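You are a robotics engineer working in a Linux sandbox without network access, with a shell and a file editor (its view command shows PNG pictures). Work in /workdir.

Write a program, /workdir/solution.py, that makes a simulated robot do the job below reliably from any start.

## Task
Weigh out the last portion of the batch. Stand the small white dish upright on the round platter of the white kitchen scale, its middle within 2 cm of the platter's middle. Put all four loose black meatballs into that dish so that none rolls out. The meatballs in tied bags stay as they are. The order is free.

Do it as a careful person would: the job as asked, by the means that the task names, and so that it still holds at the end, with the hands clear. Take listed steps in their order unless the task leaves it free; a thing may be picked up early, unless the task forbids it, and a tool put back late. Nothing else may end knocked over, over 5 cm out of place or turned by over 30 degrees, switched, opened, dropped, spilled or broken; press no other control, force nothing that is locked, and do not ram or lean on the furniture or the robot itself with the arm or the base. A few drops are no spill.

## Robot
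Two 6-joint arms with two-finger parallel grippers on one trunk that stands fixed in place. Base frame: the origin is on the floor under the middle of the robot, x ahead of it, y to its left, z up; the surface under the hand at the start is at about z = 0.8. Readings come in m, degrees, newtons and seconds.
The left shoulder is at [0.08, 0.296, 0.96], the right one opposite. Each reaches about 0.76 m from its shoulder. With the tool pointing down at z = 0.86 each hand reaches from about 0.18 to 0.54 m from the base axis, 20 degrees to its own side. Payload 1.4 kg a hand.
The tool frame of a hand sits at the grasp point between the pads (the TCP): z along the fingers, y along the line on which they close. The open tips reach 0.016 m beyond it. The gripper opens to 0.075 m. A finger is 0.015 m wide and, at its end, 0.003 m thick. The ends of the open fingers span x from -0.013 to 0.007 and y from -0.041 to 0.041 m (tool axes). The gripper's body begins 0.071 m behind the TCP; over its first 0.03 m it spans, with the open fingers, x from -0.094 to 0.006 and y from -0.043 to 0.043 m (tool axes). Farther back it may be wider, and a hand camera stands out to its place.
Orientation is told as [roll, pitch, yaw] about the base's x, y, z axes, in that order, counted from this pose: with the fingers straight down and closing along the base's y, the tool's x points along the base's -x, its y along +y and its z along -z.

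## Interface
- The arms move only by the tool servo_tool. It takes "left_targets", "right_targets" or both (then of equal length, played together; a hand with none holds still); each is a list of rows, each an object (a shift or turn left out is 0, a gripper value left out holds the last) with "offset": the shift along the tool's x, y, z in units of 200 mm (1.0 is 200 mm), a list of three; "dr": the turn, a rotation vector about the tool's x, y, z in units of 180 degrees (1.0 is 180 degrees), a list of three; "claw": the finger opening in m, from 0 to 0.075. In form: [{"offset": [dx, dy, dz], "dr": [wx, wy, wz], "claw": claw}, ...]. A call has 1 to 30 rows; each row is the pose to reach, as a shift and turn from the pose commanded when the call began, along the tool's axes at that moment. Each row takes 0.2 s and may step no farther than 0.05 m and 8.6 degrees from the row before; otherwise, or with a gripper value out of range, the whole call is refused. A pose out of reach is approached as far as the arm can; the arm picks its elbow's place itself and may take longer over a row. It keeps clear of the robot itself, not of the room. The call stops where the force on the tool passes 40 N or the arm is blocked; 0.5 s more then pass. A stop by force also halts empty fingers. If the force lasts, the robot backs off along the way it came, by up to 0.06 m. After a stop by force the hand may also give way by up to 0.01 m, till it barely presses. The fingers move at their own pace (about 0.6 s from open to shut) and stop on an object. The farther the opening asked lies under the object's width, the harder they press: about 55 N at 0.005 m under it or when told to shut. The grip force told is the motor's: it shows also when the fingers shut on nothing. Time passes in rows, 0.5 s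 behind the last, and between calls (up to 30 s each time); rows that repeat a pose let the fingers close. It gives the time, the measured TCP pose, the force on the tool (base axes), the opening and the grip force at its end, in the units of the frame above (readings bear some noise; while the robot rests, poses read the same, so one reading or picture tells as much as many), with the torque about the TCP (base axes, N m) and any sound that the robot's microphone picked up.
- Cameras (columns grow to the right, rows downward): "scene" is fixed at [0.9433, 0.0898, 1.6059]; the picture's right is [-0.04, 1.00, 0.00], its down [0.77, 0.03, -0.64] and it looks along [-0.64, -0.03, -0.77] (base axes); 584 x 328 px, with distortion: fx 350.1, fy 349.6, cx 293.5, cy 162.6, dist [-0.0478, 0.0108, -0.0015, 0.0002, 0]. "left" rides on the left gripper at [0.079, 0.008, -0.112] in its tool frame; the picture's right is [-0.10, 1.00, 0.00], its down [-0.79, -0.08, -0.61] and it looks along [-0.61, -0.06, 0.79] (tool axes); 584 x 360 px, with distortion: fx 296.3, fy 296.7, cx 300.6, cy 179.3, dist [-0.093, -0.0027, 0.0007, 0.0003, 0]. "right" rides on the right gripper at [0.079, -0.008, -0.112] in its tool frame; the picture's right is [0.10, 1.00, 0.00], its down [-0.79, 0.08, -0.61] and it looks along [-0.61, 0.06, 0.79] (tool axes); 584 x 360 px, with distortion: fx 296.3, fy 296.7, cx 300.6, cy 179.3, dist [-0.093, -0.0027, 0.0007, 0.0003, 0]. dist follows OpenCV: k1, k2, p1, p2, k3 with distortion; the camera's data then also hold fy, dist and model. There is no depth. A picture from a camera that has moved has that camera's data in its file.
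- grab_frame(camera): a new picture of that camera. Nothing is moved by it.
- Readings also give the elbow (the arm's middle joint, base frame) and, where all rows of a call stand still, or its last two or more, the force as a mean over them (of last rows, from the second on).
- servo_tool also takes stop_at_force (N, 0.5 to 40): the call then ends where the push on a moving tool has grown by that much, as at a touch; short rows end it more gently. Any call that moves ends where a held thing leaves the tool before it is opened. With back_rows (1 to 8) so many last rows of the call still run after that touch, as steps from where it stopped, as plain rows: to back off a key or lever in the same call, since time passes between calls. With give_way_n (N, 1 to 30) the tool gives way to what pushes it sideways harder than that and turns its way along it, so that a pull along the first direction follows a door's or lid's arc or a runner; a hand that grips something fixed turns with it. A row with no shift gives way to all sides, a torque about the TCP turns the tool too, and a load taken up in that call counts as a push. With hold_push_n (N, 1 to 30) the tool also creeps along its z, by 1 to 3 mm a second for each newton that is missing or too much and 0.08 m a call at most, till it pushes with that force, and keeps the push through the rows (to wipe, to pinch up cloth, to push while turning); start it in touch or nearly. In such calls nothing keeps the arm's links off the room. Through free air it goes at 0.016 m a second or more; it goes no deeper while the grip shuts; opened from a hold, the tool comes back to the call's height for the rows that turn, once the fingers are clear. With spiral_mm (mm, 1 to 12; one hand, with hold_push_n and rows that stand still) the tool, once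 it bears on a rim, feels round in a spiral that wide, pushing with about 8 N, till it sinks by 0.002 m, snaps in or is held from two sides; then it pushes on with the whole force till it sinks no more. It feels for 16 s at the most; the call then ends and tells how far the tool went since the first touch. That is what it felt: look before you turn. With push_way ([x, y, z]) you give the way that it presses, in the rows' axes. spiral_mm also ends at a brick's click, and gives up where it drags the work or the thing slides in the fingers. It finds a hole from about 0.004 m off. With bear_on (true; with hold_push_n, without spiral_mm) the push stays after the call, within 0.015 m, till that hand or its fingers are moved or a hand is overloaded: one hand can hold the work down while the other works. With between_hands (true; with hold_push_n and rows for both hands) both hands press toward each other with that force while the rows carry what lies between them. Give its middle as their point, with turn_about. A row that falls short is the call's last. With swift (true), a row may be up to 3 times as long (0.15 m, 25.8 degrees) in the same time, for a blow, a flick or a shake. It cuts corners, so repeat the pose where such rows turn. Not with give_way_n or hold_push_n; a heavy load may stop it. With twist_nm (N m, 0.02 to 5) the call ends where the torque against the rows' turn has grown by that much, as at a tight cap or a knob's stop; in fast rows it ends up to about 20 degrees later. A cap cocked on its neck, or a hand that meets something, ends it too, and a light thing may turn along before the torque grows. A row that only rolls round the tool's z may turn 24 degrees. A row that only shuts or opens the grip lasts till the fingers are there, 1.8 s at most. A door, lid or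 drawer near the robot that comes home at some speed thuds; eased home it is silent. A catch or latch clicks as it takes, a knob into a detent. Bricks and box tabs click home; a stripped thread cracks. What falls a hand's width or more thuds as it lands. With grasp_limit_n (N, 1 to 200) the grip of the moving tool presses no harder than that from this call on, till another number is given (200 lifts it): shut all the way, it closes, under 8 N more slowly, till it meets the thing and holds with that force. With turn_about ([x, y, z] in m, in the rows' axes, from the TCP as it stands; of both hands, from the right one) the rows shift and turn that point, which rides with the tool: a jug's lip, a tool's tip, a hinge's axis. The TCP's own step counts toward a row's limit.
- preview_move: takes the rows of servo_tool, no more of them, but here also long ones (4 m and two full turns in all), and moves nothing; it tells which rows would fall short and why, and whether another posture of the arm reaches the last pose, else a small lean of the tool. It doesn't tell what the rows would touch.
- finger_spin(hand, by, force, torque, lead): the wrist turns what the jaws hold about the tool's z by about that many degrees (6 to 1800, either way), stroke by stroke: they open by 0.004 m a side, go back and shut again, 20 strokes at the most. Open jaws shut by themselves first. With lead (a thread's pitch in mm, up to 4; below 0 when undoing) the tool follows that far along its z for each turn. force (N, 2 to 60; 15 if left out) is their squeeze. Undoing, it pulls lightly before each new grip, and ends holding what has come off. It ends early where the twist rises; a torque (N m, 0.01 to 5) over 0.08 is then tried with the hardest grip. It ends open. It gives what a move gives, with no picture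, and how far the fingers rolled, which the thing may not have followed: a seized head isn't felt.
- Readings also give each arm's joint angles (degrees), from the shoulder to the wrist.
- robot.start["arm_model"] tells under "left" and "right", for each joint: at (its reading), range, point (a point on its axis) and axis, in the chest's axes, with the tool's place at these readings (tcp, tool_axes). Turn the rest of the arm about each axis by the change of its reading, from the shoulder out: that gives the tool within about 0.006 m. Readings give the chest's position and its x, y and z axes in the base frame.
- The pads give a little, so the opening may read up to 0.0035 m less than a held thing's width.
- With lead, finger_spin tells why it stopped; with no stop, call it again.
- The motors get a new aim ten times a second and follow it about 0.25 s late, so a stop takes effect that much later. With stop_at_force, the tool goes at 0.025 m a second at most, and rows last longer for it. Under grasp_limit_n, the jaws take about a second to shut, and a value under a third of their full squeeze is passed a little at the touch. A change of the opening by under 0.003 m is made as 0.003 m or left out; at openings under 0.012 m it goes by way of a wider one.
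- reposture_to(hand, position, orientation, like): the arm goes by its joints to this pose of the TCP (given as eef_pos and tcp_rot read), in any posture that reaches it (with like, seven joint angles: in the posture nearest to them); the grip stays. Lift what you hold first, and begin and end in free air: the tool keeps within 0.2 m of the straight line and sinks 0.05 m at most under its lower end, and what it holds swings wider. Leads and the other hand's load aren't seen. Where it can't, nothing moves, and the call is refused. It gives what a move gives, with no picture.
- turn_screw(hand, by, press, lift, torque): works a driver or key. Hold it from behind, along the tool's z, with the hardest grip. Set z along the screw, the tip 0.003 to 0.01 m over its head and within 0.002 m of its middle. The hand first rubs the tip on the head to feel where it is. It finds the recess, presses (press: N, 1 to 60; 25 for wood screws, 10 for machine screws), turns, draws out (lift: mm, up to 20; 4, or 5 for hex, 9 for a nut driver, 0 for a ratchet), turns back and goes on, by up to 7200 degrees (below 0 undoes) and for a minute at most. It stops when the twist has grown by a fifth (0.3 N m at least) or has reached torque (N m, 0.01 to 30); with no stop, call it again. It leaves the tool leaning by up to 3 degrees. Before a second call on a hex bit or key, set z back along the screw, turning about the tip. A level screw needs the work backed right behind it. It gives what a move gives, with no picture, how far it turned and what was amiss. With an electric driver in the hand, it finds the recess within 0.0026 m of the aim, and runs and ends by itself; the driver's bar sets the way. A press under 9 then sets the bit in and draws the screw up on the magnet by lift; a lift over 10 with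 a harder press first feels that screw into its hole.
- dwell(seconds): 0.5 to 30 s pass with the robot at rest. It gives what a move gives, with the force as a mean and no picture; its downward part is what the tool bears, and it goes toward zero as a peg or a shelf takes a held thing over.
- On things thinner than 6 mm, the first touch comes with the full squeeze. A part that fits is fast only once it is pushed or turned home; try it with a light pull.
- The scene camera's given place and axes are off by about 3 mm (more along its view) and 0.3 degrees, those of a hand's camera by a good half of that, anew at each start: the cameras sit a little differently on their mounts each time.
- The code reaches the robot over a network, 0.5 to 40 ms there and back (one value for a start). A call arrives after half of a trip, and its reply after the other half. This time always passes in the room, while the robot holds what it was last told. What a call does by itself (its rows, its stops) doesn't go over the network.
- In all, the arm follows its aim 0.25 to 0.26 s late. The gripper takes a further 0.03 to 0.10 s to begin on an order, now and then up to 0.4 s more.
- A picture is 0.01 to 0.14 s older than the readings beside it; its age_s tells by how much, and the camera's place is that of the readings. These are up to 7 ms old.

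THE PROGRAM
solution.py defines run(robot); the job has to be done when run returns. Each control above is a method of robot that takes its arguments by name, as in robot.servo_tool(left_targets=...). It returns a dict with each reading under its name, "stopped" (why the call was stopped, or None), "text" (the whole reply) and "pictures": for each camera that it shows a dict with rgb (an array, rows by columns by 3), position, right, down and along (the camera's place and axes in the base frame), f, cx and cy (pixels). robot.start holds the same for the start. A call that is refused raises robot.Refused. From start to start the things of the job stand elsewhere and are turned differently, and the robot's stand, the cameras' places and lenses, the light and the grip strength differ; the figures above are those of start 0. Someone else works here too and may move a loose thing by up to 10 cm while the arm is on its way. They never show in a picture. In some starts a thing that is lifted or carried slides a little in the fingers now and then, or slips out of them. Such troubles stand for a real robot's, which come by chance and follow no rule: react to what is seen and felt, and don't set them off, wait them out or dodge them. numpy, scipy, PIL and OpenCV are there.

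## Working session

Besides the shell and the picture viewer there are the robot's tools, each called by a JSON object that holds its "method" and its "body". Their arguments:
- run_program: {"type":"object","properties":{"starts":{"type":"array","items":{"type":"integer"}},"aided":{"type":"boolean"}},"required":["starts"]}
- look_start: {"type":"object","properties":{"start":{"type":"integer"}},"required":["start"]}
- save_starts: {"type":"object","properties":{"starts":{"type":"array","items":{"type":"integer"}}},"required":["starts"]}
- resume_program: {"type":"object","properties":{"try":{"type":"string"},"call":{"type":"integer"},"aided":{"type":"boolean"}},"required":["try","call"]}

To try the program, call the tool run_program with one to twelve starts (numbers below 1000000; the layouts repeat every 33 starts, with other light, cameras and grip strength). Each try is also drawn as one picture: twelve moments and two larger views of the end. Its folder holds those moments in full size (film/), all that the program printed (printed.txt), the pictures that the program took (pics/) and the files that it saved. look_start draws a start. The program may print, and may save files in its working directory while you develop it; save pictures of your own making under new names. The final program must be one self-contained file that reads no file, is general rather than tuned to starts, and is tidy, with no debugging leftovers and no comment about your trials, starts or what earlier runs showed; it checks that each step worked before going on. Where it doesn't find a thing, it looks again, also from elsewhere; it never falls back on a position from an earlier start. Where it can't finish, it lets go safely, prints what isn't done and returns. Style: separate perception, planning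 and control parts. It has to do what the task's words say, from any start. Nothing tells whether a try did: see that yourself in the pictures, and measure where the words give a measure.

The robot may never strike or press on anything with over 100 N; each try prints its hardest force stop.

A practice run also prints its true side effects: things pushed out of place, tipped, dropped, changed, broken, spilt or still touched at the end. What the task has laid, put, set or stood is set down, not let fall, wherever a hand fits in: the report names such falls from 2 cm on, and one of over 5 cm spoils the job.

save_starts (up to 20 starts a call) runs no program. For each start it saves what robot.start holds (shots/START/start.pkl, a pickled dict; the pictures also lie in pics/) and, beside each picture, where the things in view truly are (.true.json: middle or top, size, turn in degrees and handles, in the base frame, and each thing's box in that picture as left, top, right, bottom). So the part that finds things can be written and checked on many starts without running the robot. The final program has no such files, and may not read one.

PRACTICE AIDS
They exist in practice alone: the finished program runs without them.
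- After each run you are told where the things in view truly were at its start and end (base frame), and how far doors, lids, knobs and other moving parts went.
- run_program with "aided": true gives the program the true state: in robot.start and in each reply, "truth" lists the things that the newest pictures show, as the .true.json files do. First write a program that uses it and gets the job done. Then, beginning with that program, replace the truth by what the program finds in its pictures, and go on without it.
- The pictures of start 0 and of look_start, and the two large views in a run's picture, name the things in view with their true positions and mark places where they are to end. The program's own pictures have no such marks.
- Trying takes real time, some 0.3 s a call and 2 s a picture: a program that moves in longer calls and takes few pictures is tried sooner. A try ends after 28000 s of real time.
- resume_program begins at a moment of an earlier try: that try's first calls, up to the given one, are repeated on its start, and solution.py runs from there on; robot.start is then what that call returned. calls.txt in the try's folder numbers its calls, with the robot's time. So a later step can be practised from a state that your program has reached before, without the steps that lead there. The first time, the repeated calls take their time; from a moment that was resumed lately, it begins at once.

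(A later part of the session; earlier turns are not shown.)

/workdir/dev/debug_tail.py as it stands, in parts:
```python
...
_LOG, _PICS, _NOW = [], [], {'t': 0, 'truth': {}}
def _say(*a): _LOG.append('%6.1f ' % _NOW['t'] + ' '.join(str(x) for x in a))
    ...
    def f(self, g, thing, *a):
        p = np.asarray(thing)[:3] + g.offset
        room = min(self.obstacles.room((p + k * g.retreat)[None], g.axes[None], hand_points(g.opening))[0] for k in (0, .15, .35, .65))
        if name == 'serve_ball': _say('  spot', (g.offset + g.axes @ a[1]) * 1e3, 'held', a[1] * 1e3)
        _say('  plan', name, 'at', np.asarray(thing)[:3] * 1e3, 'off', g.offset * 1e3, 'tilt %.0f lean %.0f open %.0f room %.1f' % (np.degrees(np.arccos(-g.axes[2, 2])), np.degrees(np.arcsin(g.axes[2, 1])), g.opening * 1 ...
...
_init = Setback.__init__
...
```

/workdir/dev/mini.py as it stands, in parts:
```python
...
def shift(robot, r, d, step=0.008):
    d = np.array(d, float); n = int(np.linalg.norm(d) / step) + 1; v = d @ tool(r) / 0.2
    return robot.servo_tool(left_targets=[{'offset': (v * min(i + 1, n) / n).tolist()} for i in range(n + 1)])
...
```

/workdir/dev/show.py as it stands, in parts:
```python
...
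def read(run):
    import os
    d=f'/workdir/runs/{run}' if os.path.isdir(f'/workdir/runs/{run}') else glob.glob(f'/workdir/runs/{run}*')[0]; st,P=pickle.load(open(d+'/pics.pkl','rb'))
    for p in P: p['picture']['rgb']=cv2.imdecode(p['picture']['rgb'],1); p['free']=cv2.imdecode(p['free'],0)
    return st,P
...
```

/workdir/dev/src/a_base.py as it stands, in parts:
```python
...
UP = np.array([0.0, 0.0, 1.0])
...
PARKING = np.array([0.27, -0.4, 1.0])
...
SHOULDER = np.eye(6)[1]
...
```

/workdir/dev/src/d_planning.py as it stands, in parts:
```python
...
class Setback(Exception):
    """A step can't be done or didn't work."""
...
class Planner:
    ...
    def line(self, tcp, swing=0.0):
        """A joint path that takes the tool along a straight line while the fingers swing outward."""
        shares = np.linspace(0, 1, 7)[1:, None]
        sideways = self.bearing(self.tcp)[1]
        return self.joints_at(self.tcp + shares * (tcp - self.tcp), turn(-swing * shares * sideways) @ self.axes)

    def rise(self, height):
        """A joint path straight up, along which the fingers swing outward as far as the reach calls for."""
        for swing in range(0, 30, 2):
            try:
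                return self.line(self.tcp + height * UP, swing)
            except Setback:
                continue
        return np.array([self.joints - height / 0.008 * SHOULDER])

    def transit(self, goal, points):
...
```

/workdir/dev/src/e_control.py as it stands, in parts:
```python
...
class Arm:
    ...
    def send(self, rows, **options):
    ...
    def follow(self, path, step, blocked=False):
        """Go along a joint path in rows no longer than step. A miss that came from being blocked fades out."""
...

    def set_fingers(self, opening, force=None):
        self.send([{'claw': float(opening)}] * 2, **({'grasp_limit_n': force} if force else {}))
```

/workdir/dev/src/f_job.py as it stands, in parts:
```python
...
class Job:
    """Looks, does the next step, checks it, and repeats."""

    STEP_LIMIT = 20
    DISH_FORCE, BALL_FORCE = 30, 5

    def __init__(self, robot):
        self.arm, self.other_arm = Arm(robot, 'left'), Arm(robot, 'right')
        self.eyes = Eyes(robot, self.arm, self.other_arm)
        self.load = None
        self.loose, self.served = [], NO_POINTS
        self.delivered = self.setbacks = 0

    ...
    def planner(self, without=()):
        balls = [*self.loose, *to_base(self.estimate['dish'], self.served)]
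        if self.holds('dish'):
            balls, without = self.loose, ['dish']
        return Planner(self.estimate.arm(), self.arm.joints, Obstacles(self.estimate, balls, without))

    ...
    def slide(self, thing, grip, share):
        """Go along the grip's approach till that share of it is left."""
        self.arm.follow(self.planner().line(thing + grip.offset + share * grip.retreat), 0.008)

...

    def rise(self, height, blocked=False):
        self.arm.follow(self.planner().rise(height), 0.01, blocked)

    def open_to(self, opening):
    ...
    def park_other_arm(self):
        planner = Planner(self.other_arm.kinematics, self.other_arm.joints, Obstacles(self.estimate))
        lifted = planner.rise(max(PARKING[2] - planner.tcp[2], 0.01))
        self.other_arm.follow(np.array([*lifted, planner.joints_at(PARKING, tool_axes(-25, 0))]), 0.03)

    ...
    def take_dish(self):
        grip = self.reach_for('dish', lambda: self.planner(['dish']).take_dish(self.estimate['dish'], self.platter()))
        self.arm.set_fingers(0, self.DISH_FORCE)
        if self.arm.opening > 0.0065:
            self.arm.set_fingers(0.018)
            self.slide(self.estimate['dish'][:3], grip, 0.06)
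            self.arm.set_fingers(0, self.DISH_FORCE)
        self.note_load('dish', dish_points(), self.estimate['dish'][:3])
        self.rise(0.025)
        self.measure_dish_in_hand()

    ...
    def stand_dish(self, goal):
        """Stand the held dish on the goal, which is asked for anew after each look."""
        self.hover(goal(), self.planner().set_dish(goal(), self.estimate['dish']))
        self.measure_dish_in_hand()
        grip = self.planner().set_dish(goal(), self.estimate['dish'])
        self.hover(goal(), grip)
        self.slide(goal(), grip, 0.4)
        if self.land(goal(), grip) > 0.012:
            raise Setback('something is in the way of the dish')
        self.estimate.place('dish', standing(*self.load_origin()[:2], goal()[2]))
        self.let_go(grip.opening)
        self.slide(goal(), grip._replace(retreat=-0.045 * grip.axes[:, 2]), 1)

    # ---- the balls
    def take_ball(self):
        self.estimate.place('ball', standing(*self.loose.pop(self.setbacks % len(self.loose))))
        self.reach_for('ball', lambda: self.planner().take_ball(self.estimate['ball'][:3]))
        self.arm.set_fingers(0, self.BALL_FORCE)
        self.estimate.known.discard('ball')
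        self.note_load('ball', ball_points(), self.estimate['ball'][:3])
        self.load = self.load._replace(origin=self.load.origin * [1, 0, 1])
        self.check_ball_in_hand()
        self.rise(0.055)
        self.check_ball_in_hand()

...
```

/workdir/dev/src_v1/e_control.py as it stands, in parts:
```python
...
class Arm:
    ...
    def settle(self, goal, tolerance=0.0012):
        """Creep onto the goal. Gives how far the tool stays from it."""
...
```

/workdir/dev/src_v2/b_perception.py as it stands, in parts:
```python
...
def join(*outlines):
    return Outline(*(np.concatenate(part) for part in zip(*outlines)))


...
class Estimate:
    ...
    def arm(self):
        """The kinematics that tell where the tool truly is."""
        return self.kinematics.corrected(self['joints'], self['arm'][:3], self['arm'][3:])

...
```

```bash
cd /workdir/dev; cat src/b_perception.py; cat debug_tail.py
```

```text
# ==================================================================== perception

# Edge points of a thing in its own frame. Seen from the camera along a tangent, the right side is
# the darker one where the sign is 1, the lighter one where it is -1, and either where it is 0.
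Outline = namedtuple('Outline', 'points tangents signs')


def join(*outlines):
    return Outline(*(np.concatenate(part) for part in zip(*outlines)))


def ring(count):
    angles = (np.arange(count) + 0.5) * 2 * np.pi / count
    return np.stack([np.cos(angles), np.sin(angles), np.zeros(count)], -1)


def circle_outline(radius, z, sign, count):
    return Outline(radius * ring(count) + z * UP, np.cross(UP, ring(count)), np.full(count, sign))


def line_outline(start, end, sign, count):
    tangent = unit(np.subtract(end, start))
    return Outline(np.linspace(start, end, count), np.tile(tangent, (count, 1)), np.full(count, sign))


def box_outline(box, z, sign, spacing):
    a, b, radius = box[0] - box[2], box[1] - box[2], box[2]
    corners = circle_outline(radius, z, sign, 4 * round(np.pi * radius / 2 / spacing))
    corners.points[:, :2] += np.sign(corners.points[:, :2]) * [a, b]
    sides = [line_outline((s * a, s * box[1], z), (-s * a, s * box[1], z), sign, round(2 * a / spacing))
             for s in (-1, 1)]
    ends = [line_outline((s * box[0], -s * b, z), (s * box[0], s * b, z), sign, round(2 * b / spacing))
            for s in (-1, 1)]
    return join(corners, *sides, *ends)


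def key_strip_outline(z=0.0286):
    return join(line_outline((-0.129, -0.07, z), (-0.129, 0.066, z), 1, 36),
                line_outline((-0.1025, -0.07, z), (-0.1025, 0.066, z), -1, 36),
                line_outline((-0.124, 0.003, z), (-0.107, 0.003, z), 1, 8),
                line_outline((-0.124, 0.064, z), (-0.107, 0.064, z), -1, 6),
                line_outline((-0.124, -0.0735, z), (-0.107, -0.0735, z), -1, 8))


def fingertip_outline():
    """The edges of the open fingers as the hand's camera sees them, in the tool frame."""
    corners = np.array([(0.0065, 0.044, -0.012), (0.0065, 0.04, 0.0145), (0.004, 0.0378, 0.0155),
                        (-0.0065, 0.0375, 0.014), (-0.026, 0.0375, -0.012)])
    return join(*(line_outline(a * (1, side, 1), b * (1, side, 1), -side, count)
                  for side in (1, -1) for a, b, count in zip(corners[:-1], corners[1:], (12, 3, 8, 8))))


OUTLINES = {
    'tray': join(box_outline(TRAY_BOX, 0.046, 1, 0.011), box_outline(TRAY_BOX, 0.046, 0, 0.016),
                 box_outline(TRAY_OPENING, TRAY_HEIGHT, -1, 0.011)),
    'scale': join(circle_outline(PLATTER_RADIUS, PLATTER_HEIGHT, 1, 50), key_strip_outline()),
    'dish': circle_outline(DISH_RADIUS - DISH_WALL / 2, DISH_HEIGHT, 0, 60),
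    'ball': circle_outline(BALL_RADIUS, 0.0, -1, 32),
    'fingers': fingertip_outline(),
}
ROUGHNESS = {'tray': 0.0005, 'scale': 0.0005, 'dish': 0.001, 'ball': 0.0012, 'fingers': 0.0002}
RIMS = {'tray': (TRAY_OPENING, 0.013, TRAY_HEIGHT), 'dish': ((DISH_RADIUS - DISH_WALL,) * 3, DISH_WALL, DISH_HEIGHT)}


class View:
    """One picture with its camera. A hand's picture has the arm's joint readings and is placed in the tool frame."""

    def __init__(self, picture, joints=None):
        self.joints = joints
        self.position = np.array(picture['position'], float)
        self.axes = Rotation.from_matrix(np.array([picture[k] for k in ('right', 'down', 'along')]).T).as_matrix()
        self.focal = np.array([picture['f'], picture.get('fy', picture['f'])])
        self.centre = np.array([picture['cx'], picture['cy']])
        self.dist = np.array(picture.get('dist', np.zeros(5)), float)
        self.light = np.log(picture['rgb'].astype(np.float32).mean(2) + 15)
        self.free = np.zeros(self.light.shape, np.uint8)
        self.free[2:-2, 2:-2] = 1

    def placed(self, position, axes):
        view = copy.copy(self)
        view.position, view.axes = position, axes
        return view

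    def project(self, points):
        local = (points - self.position) @ self.axes
        depth = np.maximum(local[..., 2], 1e-4)
        x, y = local[..., 0] / depth, local[..., 1] / depth
        r2 = np.minimum(x * x + y * y, 2.5)
        k1, k2, p1, p2, k3 = self.dist
        gain = 1 + r2 * (k1 + r2 * (k2 + r2 * k3))
        return np.stack([x * gain + 2 * p1 * x * y + p2 * (r2 + 2 * x * x),
                         y * gain + p1 * (r2 + 2 * y * y) + 2 * p2 * x * y], -1) * self.focal + self.centre

    def scale(self, points):
        """Pixels per metre at these points."""
        return self.focal[0] / np.linalg.norm(points - self.position, axis=-1)

    def facing(self, points):
        """Axes at these points whose z points at the camera."""
        z = unit(self.position - points)
        x = unit(np.cross(z, self.axes[:, 1]))
        return np.stack([x, np.cross(z, x), z], -1)

    def sees(self, points):
        """Whether points fall within the picture and clear of the robot."""
        return sample(self.free, self.project(points), cv2.INTER_NEAREST) > 0

    def cover(self, points, margin):
        """Leave out the part of the picture that a convex body takes up."""
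        points = points[(points - self.position) @ self.axes[:, 2] > 0.01]
        if len(points):
            hull = cv2.convexHull(np.clip(self.project(points), -4000, 4000).round().astype(np.int32))
            cv2.fillConvexPoly(self.free, hull, 0)
            cv2.polylines(self.free, [hull], True, 0, 2 * margin)

    def gradient(self, blur):
        smooth = cv2.GaussianBlur(self.light, (0, 0), blur)
        return np.dstack([cv2.Sobel(smooth, -1, 1, 0), cv2.Sobel(smooth, -1, 0, 1)]) * (blur / 8)

    def flat_slopes(self, grid, faint):
        """Slopes of brightness over a level grid, as complex numbers whose size saturates above faint."""
        flat = cv2.GaussianBlur(sample(self.light, self.project(grid)), (0, 0), 0.8)
        slope = (cv2.Sobel(flat, -1, 0, 1) + 1j * cv2.Sobel(flat, -1, 1, 0)) / 8 * self.sees(grid)
        return (slope / (np.abs(slope) + faint)).astype(np.complex64)


def sample(image, pixels, interpolation=cv2.INTER_LINEAR):
    flat = np.clip(pixels, -9999, 9999).astype(np.float32).reshape(-1, 2)
    padded = np.resize(flat, (len(flat) // 1024 + 1, 1024, 2))
    values = cv2.remap(image, padded, None, interpolation)
    return values.reshape(-1, *image.shape[2:])[:len(flat)].reshape(pixels.shape[:-1] + image.shape[2:])


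GRID_STEP = 0.002


def ground_grid(z, area=WORK_AREA):
    x, y = np.meshgrid(np.arange(*area[0], GRID_STEP), np.arange(*area[1], GRID_STEP), indexing='ij')
    return np.stack([x, y, np.full_like(x, z)], -1)


def best_place(grid, scores, foot, yaw=0.0):
    x, y, _ = grid[np.unravel_index(scores.argmax(), scores.shape)]
    return scores.max(), standing(x, y, foot, yaw)


def search_outline(view, name, yaws):
    """The score and the pose of the best fit of an outline anywhere on the table."""
    points, tangents, signs = OUTLINES[name]
    grid = ground_grid(TABLE)
    size = [cv2.getOptimalDFTSize(n + int(np.linalg.norm(points, axis=1).max() / GRID_STEP)) for n in grid.shape[:2]]
    layers = []
    for z, signed in set(zip(points[:, 2], signs != 0)):
        slopes = view.flat_slopes(grid + z * UP, 0.04)
        field = slopes if signed else slopes ** 2 / (np.abs(slopes) + 1e-6)
        layers.append(((points[:, 2] == z) & ((signs != 0) == signed), fft.fft2(field, size)))
    found = []
    for yaw in yaws:
        rot = turn_about(2, yaw).T
        cells = np.round(points @ rot / GRID_STEP).astype(int)[:, :2]
        lefts = tangents @ rot @ [1j, -1, 0]
        weights = np.where(signs == 0, lefts ** 2, signs * lefts) / len(signs)
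        total = 0
        for members, spectrum in layers:
            kernel = np.zeros(size, np.complex64)
            np.add.at(kernel, tuple(cells[members].T), weights[members])
            total = total + spectrum * np.conj(fft.fft2(kernel))
        found.append(best_place(grid, fft.ifft2(total).real[:grid.shape[0], :grid.shape[1]], TABLE, yaw))
    return max(found, key=lambda pair: pair[0])


def search_dish(view, foot, allowed):
    """The score and the pose of the ring of the dish's size whose weaker half is clearest."""
    grid = ground_grid(foot + DISH_HEIGHT)
    slopes = view.flat_slopes(grid, 0.004)
    votes = []
    for x, y, _ in ring(24):
        across = slopes * np.complex64(x - 1j * y)
        radial = np.abs(across.real) - np.abs(across.imag)
        radii = (DISH_RADIUS + np.array([-0.004, -0.002, 0, 0.002])) / GRID_STEP
        votes.append(np.max([np.roll(radial, (-round(r * x), -round(r * y)), (0, 1)) for r in radii], 0))
    return best_place(grid, np.sort(votes, 0)[:12].mean(0) * allowed(grid), foot)


def edge_strength(slope, signs):
    return np.where(signs == 0, np.abs(slope), -slope * signs)


def nearest_edges(gradient, pixels, normals, signs, reach):
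    """How far along its normal the strongest edge within reach lies from each pixel, and how clear it is."""
    offsets = reach[:, None] * np.linspace(-1, 1, 33)
    slopes = sample(gradient, pixels[:, None] + offsets[..., None] * normals[:, None], cv2.INTER_CUBIC)
    strength = edge_strength((slopes * normals[:, None]).sum(-1), signs[:, None])
    best = strength.argmax(1)
    clear = np.tanh(np.maximum(strength.max(1) - 0.005, 0) / 0.02) * (best % 32 > 0)
    return offsets[np.arange(len(best)), best], clear


def align_edges(view, pixels, normals, signs, motions):
    """The mix of the possible motions of these pixels that lays them best on edges, by random search."""
    random = np.random.default_rng(0)
    _, sizes, ways = np.linalg.svd(np.einsum('nik,ni->nk', motions, normals), full_matrices=False)
    ways = ways[sizes > np.sqrt(len(pixels)) * 0.6]
    motions = (motions @ ways.T).reshape(len(pixels) * 2, len(ways))
    mean, spread = np.zeros(len(ways)), np.eye(len(ways))
    for _ in range(14 if len(ways) else 0):
        mixes = random.multivariate_normal(mean, spread, 1200)
        moves = (mixes @ motions.T).reshape(len(mixes), -1, 2)
        blur = np.clip(0.4 * (moves * normals).sum(-1).std(0).mean(), 1.0, 6.0)
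        slopes = sample(view.gradient(blur) * view.free[..., None], pixels + moves)
        strength = np.tanh(edge_strength((slopes * normals).sum(-1), signs) / 0.1) * np.where(signs == 0, 0.7, 1)
        best = mixes[np.argsort((mixes ** 2).sum(1) * 0.7 - strength.sum(1))[:60]]
        mean, spread = best.mean(0), np.atleast_2d(np.cov(best.T)) * 1.3
    return mean @ ways


def spread_of(shift, turned):
    return np.concatenate([np.broadcast_to(shift, 3), np.broadcast_to(turned, 3)])


class Estimate:
    """A Kalman filter over the errors of the arm and the cameras, and over the poses of the things."""

    ERRORS = {'joints': np.array([0.7, 1.0, 0.8, 3.5, 1.8, 1.8]), 'arm': spread_of(0.004, 0.4),
              'mount': spread_of((0.0015, 0.0015, 0.002), 0.2), 'scene': spread_of((0.003, 0.003, 0.006), 0.3)}
    DRIFT = {'arm': spread_of(0.0016, 0.4), 'scene': spread_of(0.0002, 0.0),
             'dish': spread_of((0.0015, 0.0015, 0.0), 0.0)}
    FRESH = {'tray': spread_of((0.008, 0.008, 0.0005), (0.1, 0.1, 2.5)),
             'scale': spread_of((0.008, 0.008, 0.0005), (0.1, 0.1, 2.5)),
             'dish': spread_of((0.005, 0.005, 0.0007), (0.5, 0.5, 0.0)),
             'ball': spread_of((0.003, 0.003, 0.001), 0.0)}
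    IN_HAND = spread_of(0.005, (8.0, 8.0, 0.0))
    ROWS = {name: i for i, name in enumerate([*ERRORS, *FRESH])}

    def __init__(self, kinematics):
        self.kinematics = kinematics
        self.state = np.zeros((len(self.ROWS), 6))
        self.cov = np.diag(np.concatenate([*self.ERRORS.values(), *self.FRESH.values()]) ** 2)
        self.known = set()

    def __getitem__(self, name):
        return self.state[self.ROWS[name]].copy()

    def place(self, name, pose, spread=None):
        """Start anew with a thing at about this pose."""
        block = slice(6 * self.ROWS[name], 6 * self.ROWS[name] + 6)
        self.state[self.ROWS[name]] = pose
        self.cov[block, :] = self.cov[:, block] = 0
        self.cov[block, block] = np.diag((self.FRESH[name] if spread is None else spread) ** 2)
        self.known.add(name)

    def loosen(self, name, spread):
        block = slice(6 * self.ROWS[name], 6 * self.ROWS[name] + 6)
        self.cov[block, block] += np.diag(spread ** 2)

    def moved(self, step):
        other = copy.copy(self)
        other.state = self.state + step.reshape(-1, 6)
        return other

    def arm(self):
        """The kinematics that tell where the tool truly is."""
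        return self.kinematics.corrected(self['joints'], self['arm'][:3], self['arm'][3:])

    def camera(self, view):
        """The view with its camera where it truly is."""
        error = self['scene' if view.joints is None else 'mount']
        position, axes = view.position + view.axes @ error[:3], view.axes @ turn(error[3:])
        if view.joints is not None:
            tcp, tool = self.arm().forward(view.joints)
            position, axes = tcp + tool @ position, tool @ axes
        return view.placed(position, axes)

    def in_sight(self, camera, points):
        """Whether the camera sees these points past the robot and past the rims of the tray and the dish."""
        visible = camera.sees(points)
        for name in self.known & set(RIMS):
            opening, width, height = RIMS[name]
            local, eye = to_local(self[name], points), to_local(self[name], camera.position)
            at_rim = local + (eye - local) * ((height - local[..., 2:]) / (eye[2] - local[..., 2:]))
            gap = box_distance(at_rim, opening)
            visible &= (local[..., 2] > height - 0.004) | np.where(box_distance(local, opening) < 0, gap < 0, gap > width)
        return visible

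    def edges(self, view, names):
        """The camera, and the points and tangents of these things' outlines in the base frame."""
        camera, points, tangents = self.camera(view), [], []
        for name in names:
            if name == 'fingers':
                origin, axes = self.arm().forward(view.joints)
            else:
                origin = self[name][:3]
                axes = camera.facing(origin) if name == 'ball' else axes_of(self[name])
            points.append(OUTLINES[name].points @ axes.T + origin)
            tangents.append(OUTLINES[name].tangents @ axes.T)
        return camera, np.vstack(points), np.vstack(tangents)

    def linearised(self, view, names, root):
        """The outlines' pixels, their normals, how root's columns move them, their visibility and their scale."""
        camera, points, tangents = self.edges(view, names)
        pixels = camera.project(points)
        normals = unit(camera.project(points + 1e-4 * tangents) - pixels)[:, ::-1] * [-1, 1]
        shifted = [self.moved(0.01 * column).edges(view, names) for column in root.T]
        motions = np.stack([(other.project(moved) - pixels) / 0.01 for other, moved, _ in shifted], -1)
        return pixels, normals, motions, self.in_sight(camera, points), camera.scale(points)

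    def fitted(self, view, names):
        """The estimate after this picture, and for each thing in sight the share of its outline that fits."""
        owners = np.concatenate([np.full(len(OUTLINES[name].signs), i) for i, name in enumerate(names)])
        signs = np.concatenate([OUTLINES[name].signs for name in names])
        roughness = np.array([ROUGHNESS[name] for name in names])[owners]
        sizes = np.sqrt(np.diag(self.cov)) + 1e-12
        values, vectors = np.linalg.eigh(self.cov / np.outer(sizes, sizes))
        root = sizes[:, None] * vectors[:, values > 1e-9] * np.sqrt(values[values > 1e-9])
        count = root.shape[1]
        pixels, normals, motions, visible, _ = self.linearised(view, names, root)
        if not visible.any():
            return self, {}
        mix = np.zeros(count + len(names))
        mix[:count] = align_edges(view, pixels[visible], normals[visible], signs[visible], motions[visible])
        pixels, normals, motions, visible, scale = self.moved(root @ mix[:count]).linearised(view, names, root)
        noise = np.hypot(0.5, roughness * scale)
        swelling = np.eye(len(names))[owners] * noise[:, None] * 0.7
        rows = np.hstack([np.einsum('nik,ni->nk', motions, normals), swelling])
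        gradient, origin = view.gradient(0.9), mix.copy()
        for slack in (3.0, 2.0, 1.0, 1.0):
            shift = rows @ (mix - origin)
            offsets, clear = nearest_edges(gradient, pixels + shift[:, None] * normals, normals, signs, slack + 2 * noise)
            target = offsets + rows @ mix
            for _ in range(3):
                misfit = (target - rows @ mix) / noise
                weights = 0.3 * visible * clear / (1 + misfit ** 2) / noise ** 2
                information = np.eye(len(mix)) + rows.T @ (rows * weights[:, None])
                mix = np.linalg.solve(information, rows.T @ (weights * target))
        result = self.moved(root @ mix[:count])
        result.cov = root @ np.linalg.inv(information)[:count, :count] @ root.T
        fits = clear * (np.abs(misfit) < 1.5)
        return result, {name: fits[visible & (owners == i)].mean() for i, name in enumerate(names)
                        if visible[owners == i].mean() > 0.3}


# ---- practice-only logging
import pickle as _pk, time as _time, traceback as _tb
np.set_printoptions(precision=1, suppress=True, linewidth=200)
_LOG, _PICS, _NOW = [], [], {'t': 0, 'truth': {}}
def _say(*a): _LOG.append('%6.1f ' % _NOW['t'] + ' '.join(str(x) for x in a))
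def _truth(r):
    if 'truth' in r:
        T = {}
        for t in r['truth']: T.setdefault(t['name'], []).append(t)
        _NOW['truth'] = T
def _wrap(cls, name, after=None, before=None):
    f = getattr(cls, name)
    def g(self, *a, **k):
        if before: before(self, *a, **k)
        r = f(self, *a, **k)
        if after: after(self, r, *a, **k)
        return r
    setattr(cls, name, g)
def _sent(self, r, rows, **o):
    _NOW['t'] = r['time']; _NOW['n'] = _NOW.get('n', 0) + 1
    extra = [l for l in r['text'].split('\n') if l and not l.startswith(('time', 'left_', 'right_', 'chest', 'left joints allow', 'right joints allow', 'truth'))]
    if extra or r['stopped']: _say('TEXT', r['stopped'], str(extra)[:400])
    if 'claw' in rows[0]: _say('  claw %.3f -> %.4f grip %s' % (rows[0]['claw'], self.opening, r[self.hand + '_grip_force']))
    _NOW['F'] = r[self.hand + '_contact_force']
def _moved(self, r, path, *a, **k):
    _say('  move', self.hand, self.kinematics.forward(self.joints)[0] * 1e3, 'miss', (self.kinematics.forward(self.joints)[0] - self.kinematics.forward(path[-1])[0]) * 1e3, 'F', _NOW['F'], 'open %.4f' % self.opening, 'sag', self.aim - self.joints)
def _landed(self, r, thing, grip):
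    _say('  LANDED', (self.tool()[0] - thing - grip.offset) * 1e3, 'ang %.1f' % angle_between(self.tool()[1], grip.axes), 'F', _NOW['F'])
def _indish(self, r, sight, *a):
    _say('  in dish', np.round(r[:, :2] * 1e3).astype(int).tolist())
    for P in _PICS[-2:]:
        if P['free'] is sight.camera.free: P['balls'] += list(to_base(self.estimate['dish'], r))
def _prelook(self, camera, **k):
    _NOW['pre'] = self.estimate.arm().forward(self.arm.joints); _NOW['st'] = self.estimate.state.copy(); _NOW['fits'] = []
def _looked(self, sight, camera, **k):
    E = self.estimate; p, R = E.arm().forward(self.arm.joints); p0, R0 = _NOW['pre']
    th = ' '.join('%s%s' % (n[0], np.round((E[n][:3] - _NOW['st'][E.ROWS[n]][:3]) * 1e3, 1).tolist()) for n in ('dish', 'ball') if n in sight.seen)
    _say('LOOK #%d' % (len(_PICS)), camera, 'arm', (p - p0) * 1e3, '%.1fdeg' % np.degrees(np.linalg.norm(rotvec_of(R @ R0.T))), th, ' / '.join(' '.join('%s%.2f' % (n[0], x) for n, x in f.items()) for f in _NOW['fits'] if f), 'MISSED %s' % sight.missed if sight.missed else '')
    _PICS.append(dict(camera=camera, picture=_NOW['pic'], q=self.arm.joints.copy(), opening=self.arm.opening, free=sight.camera.free, mount=self.mount, state=E.state.copy(), cov=E.cov.copy(), known=set(E.known), t=_NOW['t'], truth=_NOW['truth'], balls=[], step=_NOW.get('step')))
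def _balls(self, r, sights, place, *a):
    _say('  balls', place, [np.round(b * 1e3).astype(int).tolist() for b in r])
    for P in _PICS[-2:]: P['balls'] += list(r)
def _planned(name):
    def f(self, g, thing, *a):
        p = np.asarray(thing)[:3] + g.offset
        room = min(self.obstacles.room((p + k * g.retreat)[None], g.axes[None], hand_points(g.opening))[0] for k in (0, .15, .35, .65))
        if name == 'serve_ball': _say('  spot', (g.offset + g.axes @ a[1]) * 1e3, 'held', a[1] * 1e3)
        _say('  plan', name, 'at', np.asarray(thing)[:3] * 1e3, 'off', g.offset * 1e3, 'tilt %.0f lean %.0f open %.0f room %.1f' % (np.degrees(np.arccos(-g.axes[2, 2])), np.degrees(np.arcsin(g.axes[2, 1])), g.opening * 1e3, room * 1e3), 'q', self.kinematics.inverse(p, g.axes)[0].round())
    return f
_wrap(Arm, 'send', _sent); _wrap(Arm, 'follow', _moved); _wrap(Job, 'land', _landed); _wrap(Eyes, 'balls_in_dish', _indish)
_wrap(Eyes, 'look', _looked, _prelook); _wrap(Eyes, 'balls', _balls)
_wrap(Estimate, 'fitted', lambda s, r, *a: _NOW.setdefault('fits', []).append(r[1]))
for _n in ('take_ball', 'serve_ball', 'take_dish', 'set_dish'): _wrap(Planner, _n, _planned(_n))
for _n in ('survey', 'take_dish', 'stand_dish', 'take_ball', 'serve_ball', 'recover', 'put_back', 'lower_load'):
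    _wrap(Job, _n, None, lambda s, *a, _n=_n, **k: (_NOW.update(step=_n), _say('==', _n, 'call', _NOW.get('n', 0))))
_wrap(Job, 'measure_dish_in_hand', lambda s, r: _say('  in hand', s.load.origin * 1e3, 'up', s.load.upright * 100, 'tilt', s.estimate['dish'][3:5], 'foot', s.estimate['dish'][:3] * 1e3))
_init = Setback.__init__
def _setback(self, *a):
    _init(self, *a)
    if 'pose is out of reach' not in a[0]: _say('SETBACK', *a)
Setback.__init__ = _setback
_run = run
class _Robot:
    def __init__(s, robot): s.r = robot
    def __getattr__(s, n): return getattr(s.r, n)
    def grab_frame(s, camera):
        r = s.r.grab_frame(camera=camera); _NOW['pic'] = r['pictures'][camera]; _NOW['n'] = _NOW.get('n', 0) + 1; _truth(r); return r
def run(robot):
    t = _time.time()
    try:
        _run(_Robot(robot))
    except BaseException:
        _say(_tb.format_exc()); raise
    finally:
        _say('real %.0f s, cpu %.0f s' % (_time.time() - t, _time.process_time()))
        open('dbg.txt', 'w').write('\n'.join(_LOG) + '\n')
        for P in _PICS: P['picture'] = dict(P['picture'], rgb=cv2.imencode('.png', P['picture']['rgb'])[1]); P['free'] = cv2.imencode('.png', P['free'])[1]
        _pk.dump(({k: v for k, v in robot.start.items() if k != 'pictures'}, _PICS), open('pics.pkl', 'wb'))
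```

```bash
cd /workdir; ls runs | tail -50; cat runs/033_start9/dbg.txt | cut -c1-200 | head -120; cat runs/033_start9/calls.txt | tail -5
```

```text
014_start7
015_start7
016_start2
017_start25
018_start0
019_start7
020_start7
021_start7
022_start7
023_start7
024_start7
025_start7
026_start0
027_start7
028_start7
029_start7
030_start7
031_start3
031_start7
032_start3
032_start7
033_start1
033_start10
033_start11
033_start13
033_start14
033_start2
033_start4
033_start5
033_start6
033_start9
034_start5
035_start5
036_start0
036_start5
037_start5
038_start5
039_start5
040_start5
041_start0
042_start1
042_start14
042_start5
042_start6
043_start0
044_start14
044_start15
044_start16
044_start17
044_start5
   2.8   move right [ 270.7 -402.4 1001.5] miss [ 0.7 -2.4  1.5] F [3.7, -1.0, 1.9] open 0.0750 sag [ 0.3  0.1  0.3  0.1 -0.1  0.4]
   2.8 == survey call 1
   4.7   move left [ 361.7  146.9 1020.4] miss [-0.1 -2.3 -1.9] F [-4.4, 2.6, -2.6] open 0.0750 sag [-0.4 -0.4  0.1  0.  -0.1 -0.3]
   4.7 LOOK #0 scene arm [0. 0. 0.] 0.0deg  s0.80 t0.98 
   4.7 LOOK #1 left arm [1.7 9.6 0.5] 4.9deg  f0.84 / s0.88 t0.90 / s0.88 t0.90 
   9.8   move left [541.5 188.9 969.4] miss [ 2.  -0.8 -2.6] F [-6.8, 0.5, -1.5] open 0.0750 sag [-0.  -0.5  0.2  0.4  0.1 -0.1]
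   9.8 LOOK #2 scene arm [-0.2 -0.1  0.1] 0.0deg  s0.80 t0.99 / s0.80 t0.99 
   9.8 LOOK #3 left arm [-1.4  0.6 -0.9] 0.6deg  f0.72 / t0.88 / t0.88 
  13.9   move left [ 405.2  -49.6 1022.3] miss [0.5 0.3 2.4] F [3.6, -2.7, 2.2] open 0.0750 sag [ 0.1  0.2  0.2 -0.   0.1 -0.2]
  13.9 LOOK #4 scene arm [-0.8  0.5  0. ] 0.0deg d[307.8, 189.0, 800.0] s0.78 t0.99 / d0.85 s0.79 t0.99 
  13.9 LOOK #5 left arm [ 1.2  2.6 -4. ] 0.6deg  f0.67 / s0.88 
  13.9   balls tray [[546, 173, 814], [587, 229, 814], [573, 117, 814], [537, 233, 814]]
  13.9   in dish []
  13.9 == take_dish call 10
  13.9   plan take_dish at [307.6 189.4 800. ] off [-30.9 -28.1  35.9] tilt 10 lean 10 open 28 room 19.3 q [ 42.  12. 125.  39. 100.   0.]
  16.3   claw 0.028 -> 0.0281 grip 0.0
  19.1   move left [265.1 138.2 896.7] miss [ 0.2 -0.8 -1. ] F [2.2, -2.6, 0.3] open 0.0281 sag [-0.   0.3 -0.5  0.8  0.2  0.1]
  19.1 LOOK #6 left arm [ 1.5 -0.3  1.3] 0.2deg d[-1.0, 0.9, -0.0] d0.90 
  19.1   plan take_dish at [306.6 190.2 800. ] off [-31.  -28.2  35.8] tilt 10 lean 10 open 28 room 19.1 q [ 42.  12. 126.  38. 100.   1.]
  20.6   move left [261.3 141.  897. ] miss [-0.8  1.   0.8] F [1.6, -1.7, -0.4] open 0.0281 sag [-0.   0.5 -0.5  0.4 -0.1 -0.3]
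  22.6   move left [267.7 143.2 862.5] miss [ 1.3 -1.7  0.4] F [-0.6, 0.0, 1.8] open 0.0281 sag [-0.1 -0.5  0.6 -0.3 -0.   0. ]
  22.6 LOOK #7 left arm [0.5 0.1 0.4] 0.1deg d[0.5, -0.2, 0.1] d0.88 
  24.1   move left [267.7 146.8 844.9] miss [-0.6 -0.1 -0.9] F [-0.6, 0.1, 1.1] open 0.0281 sag [-0.2 -0.1 -0.1  0.3 -0.  -0.1]
  25.2   move left [269.2 148.3 835.2] miss [-0.2  0.2 -1.8] F [-1.1, -0.3, 1.8] open 0.0281 sag [-0.2 -0.4 -0.1  0.5 -0.  -0.1]
  25.2   LANDED [-0.2  0.2 -1.8] ang 0.5 F [-1.1, -0.3, 1.8]
  27.5   claw 0.000 -> 0.0034 grip 27.9
  29.0   move left [268.9 150.8 861.5] miss [-1.7  1.1 -0.3] F [-0.6, -0.7, -2.4] open 0.0033 sag [-0.1  0.1 -0.4  0.2 -0.2  0.2]
  29.0 LOOK #8 left arm [0.2 0.3 0.3] 0.1deg d[-0.7, -0.5, -2.1] d0.97 
  29.0   in hand [-2.6 30.7 44.9] up [  2.4  16.2 -98.7] tilt [ 0.5 -1.5] foot [304.5 190.6 822.4]
  29.0 == stand_dish call 21
  29.0   plan set_dish at [463.2 -77.1 838.1] off [-34.4  15.2  39.3] tilt 9 lean 9 open 20 room 21.5 q [ 52.  58.  42.  69.  96. -56.]
  33.4   move left [409.3 -65.6 901.7] miss [-2.9  2.2 -4.3] F [-4.4, 6.4, -3.0] open 0.0033 sag [-0.  -0.  -0.8 -0.1  0.3 -0.1]
  33.4 LOOK #9 left arm [-1.5 -0.4 -3.2] 0.5deg d[-0.6, -1.6, -3.9] d0.89 s0.77 
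  33.4   in hand [-3.7 31.5 45.9] up [  4.8  14.2 -98.9] tilt [-1.1 -0.3] foot [450.5 -67.6 854.5]
  33.4   plan set_dish at [463.4 -77.  838.2] off [-32.8  18.7  41.1] tilt 9 lean 8 open 20 room 23.3 q [ 52.  59.  40.  72.  95. -63.]
  34.9   move left [413.7 -64.3 909.1] miss [-2.1 -0.7 -1.9] F [-5.7, 6.4, -2.9] open 0.0033 sag [-0.2 -0.2 -0.5 -0.3  0.3 -0.1]
  36.2   move left [424.4 -70.4 898. ] miss [ 3.4 -1.8  2. ] F [-6.0, 8.3, -2.3] open 0.0033 sag [ 0.  -1.4  2.2 -1.3  0.2 -0.1]
  37.3   move left [419.6 -69.2 890.8] miss [-2.   0.1 -3.4] F [5.1, -7.0, -0.5] open 0.0033 sag [-0.2 -0.8  0.3 -0.5  0.4 -0. ]
  38.7   move left [423.7 -70.9 887.5] miss [-0.7  1.1  1.4] F [-6.3, 7.6, -1.7] open 0.0033 sag [-0.   0.  -0.7 -0.   0.5 -0.1]
  38.7   LANDED [-0.7  1.1  1.4] ang 0.5 F [-6.3, 7.6, -1.7]
  39.8   claw 0.020 -> 0.0203 grip 0.1
  39.8 == recover call 28
  41.0   move left [423.4 -72.9 906.4] miss [-1.5 -0.4 -0.5] F [-5.5, 7.6, -0.7] open 0.0203 sag [-0.1  0.9 -1.8  1.   0.2 -0. ]
  41.0 == survey call 29
  44.1   move left [ 356.4  138.1 1029.2] miss [-2.3  1.7  1. ] F [3.9, -2.9, 2.6] open 0.0203 sag [ 0.1  0.7 -0.7  0.1  0.1  0.2]
  45.5   claw 0.075 -> 0.0747 grip 0.1
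  45.5 LOOK #10 scene arm [ 0.2 -0.1  0. ] 0.0deg d[-1.2, 0.1, 0.0] d0.92 s0.77 t0.99 
  45.5 LOOK #11 left arm [-1.  -2.4  3. ] 0.6deg d[0.4, -0.4, 0.2] f0.45 / d0.76 s0.77 t0.78 
  45.5   balls tray [[587, 230, 814], [546, 174, 814], [573, 118, 814], [537, 233, 815]]
  45.5   in dish []
  45.5 == take_ball call 33
  45.5   plan take_ball at [545.7 173.7 814.5] off [-3.1  1.4  8.6] tilt 9 lean 0 open 44 room 8.3 q [15. 57. 54. 56. 88. -6.]
  48.7   claw 0.044 -> 0.0439 grip 0.0
  51.2   move left [536.8 172.5 889.4] miss [ 1.5 -0.5  0.3] F [-7.9, 1.0, -1.8] open 0.0439 sag [ 0.   0.1 -0.1  0.5  0.2  0.2]
  51.2 LOOK #12 left arm [-0.   1.9  0.9] 0.4deg b[-1.2, 0.1, -0.1] b1.00 t0.71 
  51.2   plan take_ball at [544.5 173.9 814.4] off [-3.1  1.4  8.6] tilt 9 lean 0 open 44 room 7.7 q [15. 57. 55. 56. 88. -6.]
  52.6   move left [535.9 171.1 888.7] miss [ 1.9 -0.1  0.5] F [3.2, -0.2, 1.7] open 0.0439 sag [ 0.1 -0.4  0.9 -0.1  0.2 -0.3]
  54.4   move left [535.6 169.4 850.4] miss [-3.5  0.6 -1.9] F [-0.5, 0.2, 0.5] open 0.0439 sag [ 0.1  0.5 -1.2  0.8  0.2  0. ]
  54.4 LOOK #13 left arm [ 0.7  1.7 -0.7] 0.3deg b[-0.1, 0.1, -0.0] b0.97 t0.80 
  56.0   move left [539.5 165.4 836.1] miss [-1.1 -0.5  0.4] F [-6.4, 1.5, 0.6] open 0.0439 sag [-0.   0.1 -0.2  0.   0.2 -0.1]
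  57.1   move left [542.  165.6 826.7] miss [-0.1  0.4 -0.1] F [-3.7, 0.6, 0.1] open 0.0439 sag [ 0.1  0.1 -0.2  0.   0.2 -0. ]
  57.1   LANDED [-0.1  0.4 -0.1] ang 0.8 F [-3.7, 0.6, 0.1]
  59.2   claw 0.000 -> 0.0229 grip 3.4
  61.2   move left [542.2 167.4 884.1] miss [-2.5  1.   1.5] F [-8.3, 2.7, -1.3] open 0.0229 sag [ 0.1  1.2 -1.9  0.9 -0.  -0. ]
  61.2 == serve_ball call 43
  61.2   spot [  5.5 -20.7  27.1] held [-0.2 -0.   9.4]
  61.2   plan serve_ball at [462.4 -76.6 838.4] off [  4.2 -16.   35.2] tilt 30 lean 0 open 31 room 4.2 q [ 43.  54.  51.  45.  75. -25.]
  65.9   move left [456.9 -88.5 935. ] miss [ 0.1  0.7 -3.4] F [2.1, -2.0, -0.4] open 0.0229 sag [-0.   0.  -0.7  0.5 -0.4 -0.1]
  65.9 LOOK #14 left arm [ 0.2  1.3 -2.7] 0.4deg d[-1.9, -0.7, 0.0] d0.95 s0.73 
  68.0   move left [ 457.7 -102.5  908.2] miss [ 0.2 -0.3  1.3] F [-5.7, 5.4, -0.5] open 0.0229 sag [ 0.   0.1 -0.3  0.3  0.  -0.1]
  68.0 LOOK #15 left arm [-0.7 -0.4  1. ] 0.3deg d[-0.3, -0.1, 0.0] d0.92 s0.79 
  69.4   move left [ 459.6 -106.1  894.1] miss [ 0.8 -0.2  0.9] F [0.3, 0.7, 1.6] open 0.0229 sag [ 0.1 -0.6  1.  -0.7  0.1  0.1]
  70.5   move left [ 458.5 -108.   882.3] miss [-1.1  0.7 -2.3] F [-5.4, 5.8, 0.3] open 0.0229 sag [ 0.1 -0.3 -0.  -0.1  0.1  0. ]
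  70.5   LANDED [-1.2  0.7 -2.3] ang 0.3 F [-5.4, 5.8, 0.3]
  71.7   claw 0.031 -> 0.0310 grip 0.0
  74.0   move left [454.4 -94.9 926.3] miss [-1.7  0.3 -0.9] F [-0.9, 0.3, -2.5] open 0.0310 sag [-0.2  0.1 -0.8  0.2 -0.3  0.1]
  74.0 == survey call 51
  76.8   move left [ 357.4  134.2 1027.9] miss [-2.  -0.5  1.3] F [3.1, -2.0, 1.6] open 0.0310 sag [-0.2  0.4 -0.3 -0.   0.  -0.1]
  78.1   claw 0.075 -> 0.0750 grip 0.1
  78.1 LOOK #16 scene arm [0.2 0.3 0. ] 0.1deg d[1.8, 1.0, -0.0] d0.91 s0.77 t0.99 
  78.1 LOOK #17 left arm [-0.4 -3.4  1.8] 0.2deg d[0.7, -0.6, 0.1] f0.40 / d0.72 s0.77 t0.80 
  78.1   balls tray [[588, 230, 814], [574, 118, 814], [539, 233, 814]]
  78.1   in dish [[4, -14]]
  78.1 == take_ball call 55
  78.1   plan take_ball at [573.9 118.1 814.5] off [-1.   5.4  7.4] tilt 24 lean 0 open 44 room 6.6 q [ 17.  63.  44.  59.  69. -57.]
  82.3   claw 0.044 -> 0.0450 grip 0.0
  85.0   move left [570.8 143.7 888.6] miss [ 2.  -0.7 -1.5] F [-13.3, 3.6, -2.0] open 0.0450 sag [-0.1 -0.5  0.6  0.2 -0.4 -0.2]
  85.0 LOOK #18 left arm [-0.1  1.9 -0. ] 0.3deg b[0.8, 2.0, -0.2] b0.90 s0.89 t0.56 
  85.0   plan take_ball at [574.7 120.  814.3] off [-1.   5.4  7.4] tilt 24 lean 0 open 44 room 6.5 q [ 17.  63.  44.  59.  69. -58.]
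  86.8   move left [567.9 144.4 884.4] miss [-1.8 -0.1 -5.5] F [-6.5, 0.9, -0.8] open 0.0450 sag [-0.1 -0.7 -0.1  0.3 -0.2 -0.2]
  88.8   move left [572.6 129.1 859.9] miss [0.2 0.8 5.9] F [-2.8, 1.5, 0.9] open 0.0450 sag [ 0.   0.3 -0.3  0.1  0.   0.1]
  88.8 LOOK #19 left arm [ 0.2  0.9 -1.3] 0.3deg b[-0.2, 0.1, -0.0] b0.84 s0.88 t0.52 
  90.7   move left [573.4 119.7 837.6] miss [ 0.2  0.2 -0. ] F [1.7, 0.4, 1.2] open 0.0450 sag [ 0.1 -0.2  0.2 -0.1  0.1  0.1]
  91.8   move left [574.8 116.1 832.3] miss [1.  0.4 2.9] F [0.5, 0.4, 1.3] open 0.0450 sag [ 0.1  0.   0.3 -0.2  0.1  0.2]
  91.8   LANDED [1.  0.4 2.8] ang 0.6 F [0.5, 0.4, 1.3]
  94.1   claw 0.000 -> 0.0253 grip 3.5
  96.5   move left [573.1 116.9 891.8] miss [0.6 0.8 8.8] F [-5.1, 1.7, -2.1] open 0.0253 sag [ 0.1  0.8 -0.1 -0.2 -0.1 -0. ]
  96.5 == serve_ball call 65
  96.5   spot [20.7  5.4 30.1] held [-3.2  0.   7.5]
  96.5   plan serve_ball at [463.6 -78.6 838.6] off [14.2  4.6 34.9] tilt 32 lean -12 open 33 room 4.7 q [ 45.  48.  62.  40. 110.  63.]
 102.2   move left [456.5 -89.5 939.5] miss [ 1.1 -0.3 -1.4] F [5.6, -6.4, 2.6] open 0.0253 sag [ 0.1 -0.4  0.5 -0.2  0.1 -0. ]
 102.2 LOOK #20 left arm [ 0.6 -2.2 -1.2] 0.7deg d[-0.8, 0.2, -0.0] d0.91 t0.60 
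 104.6   move left [464.8 -87.8 907.9] miss [-1.3 -0.3 -0.3] F [-0.6, -0.5, 2.0] open 0.0253 sag [-0.1 -0.1 -0.   0.1 -0.   0.1]
 104.6 LOOK #21 left arm [-1.3 -2.   1.5] 0.2deg d[-0.3, -0.1, 0.0] d0.96 t0.59 
 106.0   move left [470.  -85.7 895.8] miss [-1.7  0.2  1.8] F [-1.3, -0.2, 0.9] open 0.0253 sag [-0.1  0.4 -0.5  0.1 -0.  -0.1]
 107.2   move left [473.9 -84.6 883. ] miss [-0.8  1.4 -2.7] F [-2.7, 2.2, -0.5] open 0.0253 sag [-0.  -0.  -0.4 -0.2  0.  -0. ]
 108.1   move left [474.8 -85.6 884.7] miss [ 0.1  0.5 -0.8] F [-1.1, 0.9, -0.8] open 0.0253 sag [-0.   0.2 -0.9  0.4  0.  -0.1]
 108.1   LANDED [ 0.1  0.5 -0.9] ang 0.9 F [-1.1, 0.9, -0.8]
 109.2   claw 0.033 -> 0.0334 grip 0.0
 111.6   move left [461.6 -84.9 926.1] miss [ 1.9  0.3 -1.5] F [0.7, -0.2, -0.9] open 0.0334 sag [ 0.1 -0.5  0.2 -0.2  0.1  0.1]
 111.6 == survey call 74
 114.4   move left [ 362.6  141.7 1025.4] miss [-0.8  0.2 -0.4] F [4.9, -3.0, 2.8] open 0.0334 sag [-0.1  0.3 -0.5  0.3 -0.2  0.1]
 115.5   claw 0.075 -> 0.0750 grip 0.1
 115.5 LOOK #22 scene arm [0.  0.1 0. ] 0.0deg d[0.1, 1.3, -0.0] d0.83 s0.77 t1.00 
 115.5 LOOK #23 left arm [0.4 0.4 2.1] 0.7deg d[0.1, -2.9, 0.1] f0.29 / d0.78 s0.88 t0.81 
 115.5   balls tray [[587, 230, 814], [537, 232, 814]]
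 115.5   in dish [[2, -18], [12, 8]]
 115.5 == take_ball call 78
 115.5   plan take_ball at [537.1 232.  814.5] off [-2.9 -1.   8.7] tilt 8 lean 6 open 44 room 5.9 q [10. 57. 55. 60. 97. 15.]
 119.8   claw 0.044 -> 0.0451 grip 0.0
120 183.0 s servo_tool
121 185.6 s servo_tool
122 186.7 s servo_tool
123 186.7 s grab_frame
124 186.8 s grab_frame
```

```bash
cd /workdir/dev; cat x_grip.py | head -60; cp -r src src_bak_045; python3 - <<'P'
import re
def sub(f,a,b):
    s=open(f).read(); assert s.count(a)==1,(f,a,s.count(a)); open(f,'w').write(s.replace(a,b))
sub('src/f_job.py',"DISH_FORCE, BALL_FORCE = 30, 5","DISH_FORCE, BALL_FORCE = 30, 1")
sub('src/d_planning.py','''    def rise(self, height):
        """A joint path straight up, along which the fingers swing outward as far as the reach calls for."""
        for swing in range(0, 30, 2):
            try:
                return self.line(self.tcp + height * UP, swing)
            except Setback:
                continue
        return np.array([self.joints - height / 0.008 * SHOULDER])
''','''    def rise(self, shift):
        """A straight joint path upward, along which the fingers swing outward as far as the reach calls for."""
        for swing in range(0, 30, 2):
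            try:
                return self.line(self.tcp + shift, swing)
            except Setback:
                continue
        return np.array([self.joints - shift[2] / 0.008 * SHOULDER])
''')
sub('src/f_job.py','''    def rise(self, height, blocked=False):
        self.arm.follow(self.planner().rise(height), 0.01, blocked)
''','''    def rise(self, height, way=UP, blocked=False):
        self.arm.follow(self.planner().rise(height * way), 0.01, blocked)
''')
sub('src/f_job.py',"planner.rise(max(PARKING[2] - planner.tcp[2], 0.01))","planner.rise(max(PARKING[2] - planner.tcp[2], 0.01) * UP)")
sub('src/f_job.py',"        self.slide(goal(), grip._replace(retreat=-0.045 * grip.axes[:, 2]), 1)\n","        self.rise(0.045, -grip.axes[:, 2])\n")
P
```

```text
def _grips(self, mode):
    robot, out, rnd = self.arm.robot, [], np.random.default_rng(1)
    def go(*cs, **k):
        r = robot.servo_tool(left_targets=[{'claw': c / 1e3} for c in cs], **k)
        return r['left_opening'] * 1e3, r['left_grip_force'], bool(r['stopped']), r['time']
    widths = []
    for k in range(60):
        t0 = go(36 + 3 * rnd.random())[3]; tries = []
        for n in range(8):
            o, f, s, t = go(0, grasp_limit_n=1); tries.append((o, f, s, t - t0))
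            if mode[1] <= f <= mode[2]: break
            t0 = go(o + 5)[3]
        r = robot.dwell(seconds=3.0); out.append((o, f, s, 0, tries, r['left_opening'] * 1e3, r['left_grip_force']))
        widths.append(out[-1][5] + 1.45 * max(out[-1][6], 0.3) ** 0.65)
        if len(widths) > 2 and max(widths[-2:]) < np.median(widths[:3]) - 3: break
    self.arm.start_afresh(); self.arm.set_fingers(0.036)
    return out
def _test(self):
    self.park_other_arm(); self.survey(); res = []
    balls = list(self.loose); k0 = int(abs(self.estimate['dish'][1]) * 1000)
    for i, b in enumerate(balls):
        try:
            self.loose = [x for x in balls if x is not b]
            self.estimate.place('ball', standing(*b))
            self.reach_for('ball', lambda: self.planner().take_ball(self.estimate['ball'][:3]))
            mode = MODES[(i + k0) % len(MODES)]
            res.append((mode, _grips(self, mode)))
            self.rise(0.06); self.survey()
        except Setback as e: print(e); self.attempt(self.withdraw)
    _pk.dump(res, open('grips.pkl', 'wb'))
Job.run = _test
MODES = [('retry', 1.2, 4.0)]
```

```bash
cd /workdir/dev; python3 - <<'P'
def sub(f,a,b,n=1):
    s=open(f).read(); assert s.count(a)==n,(f,a,s.count(a)); open(f,'w').write(s.replace(a,b))
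sub('src/e_control.py','''    def set_fingers(self, opening, force=None):
        self.send([{'claw': float(opening)}] * 2, **({'grasp_limit_n': force} if force else {}))
''','''    def set_fingers(self, opening):
        self.send([{'claw': float(opening)}] * 2)

    def shut(self, force):
        """Close the fingers on a thing with no more than this force, and let them settle."""
        self.send([{'claw': 0.0}], grasp_limit_n=force)
        self.read(self.robot.dwell(seconds=0.7))
''')
sub('src/f_job.py',"self.arm.set_fingers(0, self.DISH_FORCE)","self.arm.shut(self.DISH_FORCE)",2)
sub('src/f_job.py',"self.arm.set_fingers(0, self.BALL_FORCE)","self.arm.shut(self.BALL_FORCE)")
sub('debug_tail.py',"""    def grab_frame(s, camera):""","""    def dwell(s, seconds):
        r = s.r.dwell(seconds=seconds); _NOW['n'] = _NOW.get('n', 0) + 1; _NOW['t'] = r['time']; _say('  settled %.4f grip %s' % (r['left_opening'], r['left_grip_force'])); return r
    def grab_frame(s, camera):""")
sub('debug_tail.py',"""_init = Setback.__init__
def _setback(self, *a):
    _init(self, *a)
    if 'pose is out of reach' not in a[0]: _say('SETBACK', *a)
Setback.__init__ = _setback
""","""_attempt = Job.attempt
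def _attempted(self, step):
    def logged():
        try: step()
        except Setback as e:
            _say('SETBACK', e, '<', ' '.join(f.name for f in _tb.extract_tb(e.__traceback__) if f.name not in ('g', 'logged'))); raise
    return _attempt(self, logged)
Job.attempt = _attempted
""")
P
./build.sh
```

```text
1410 lines
```

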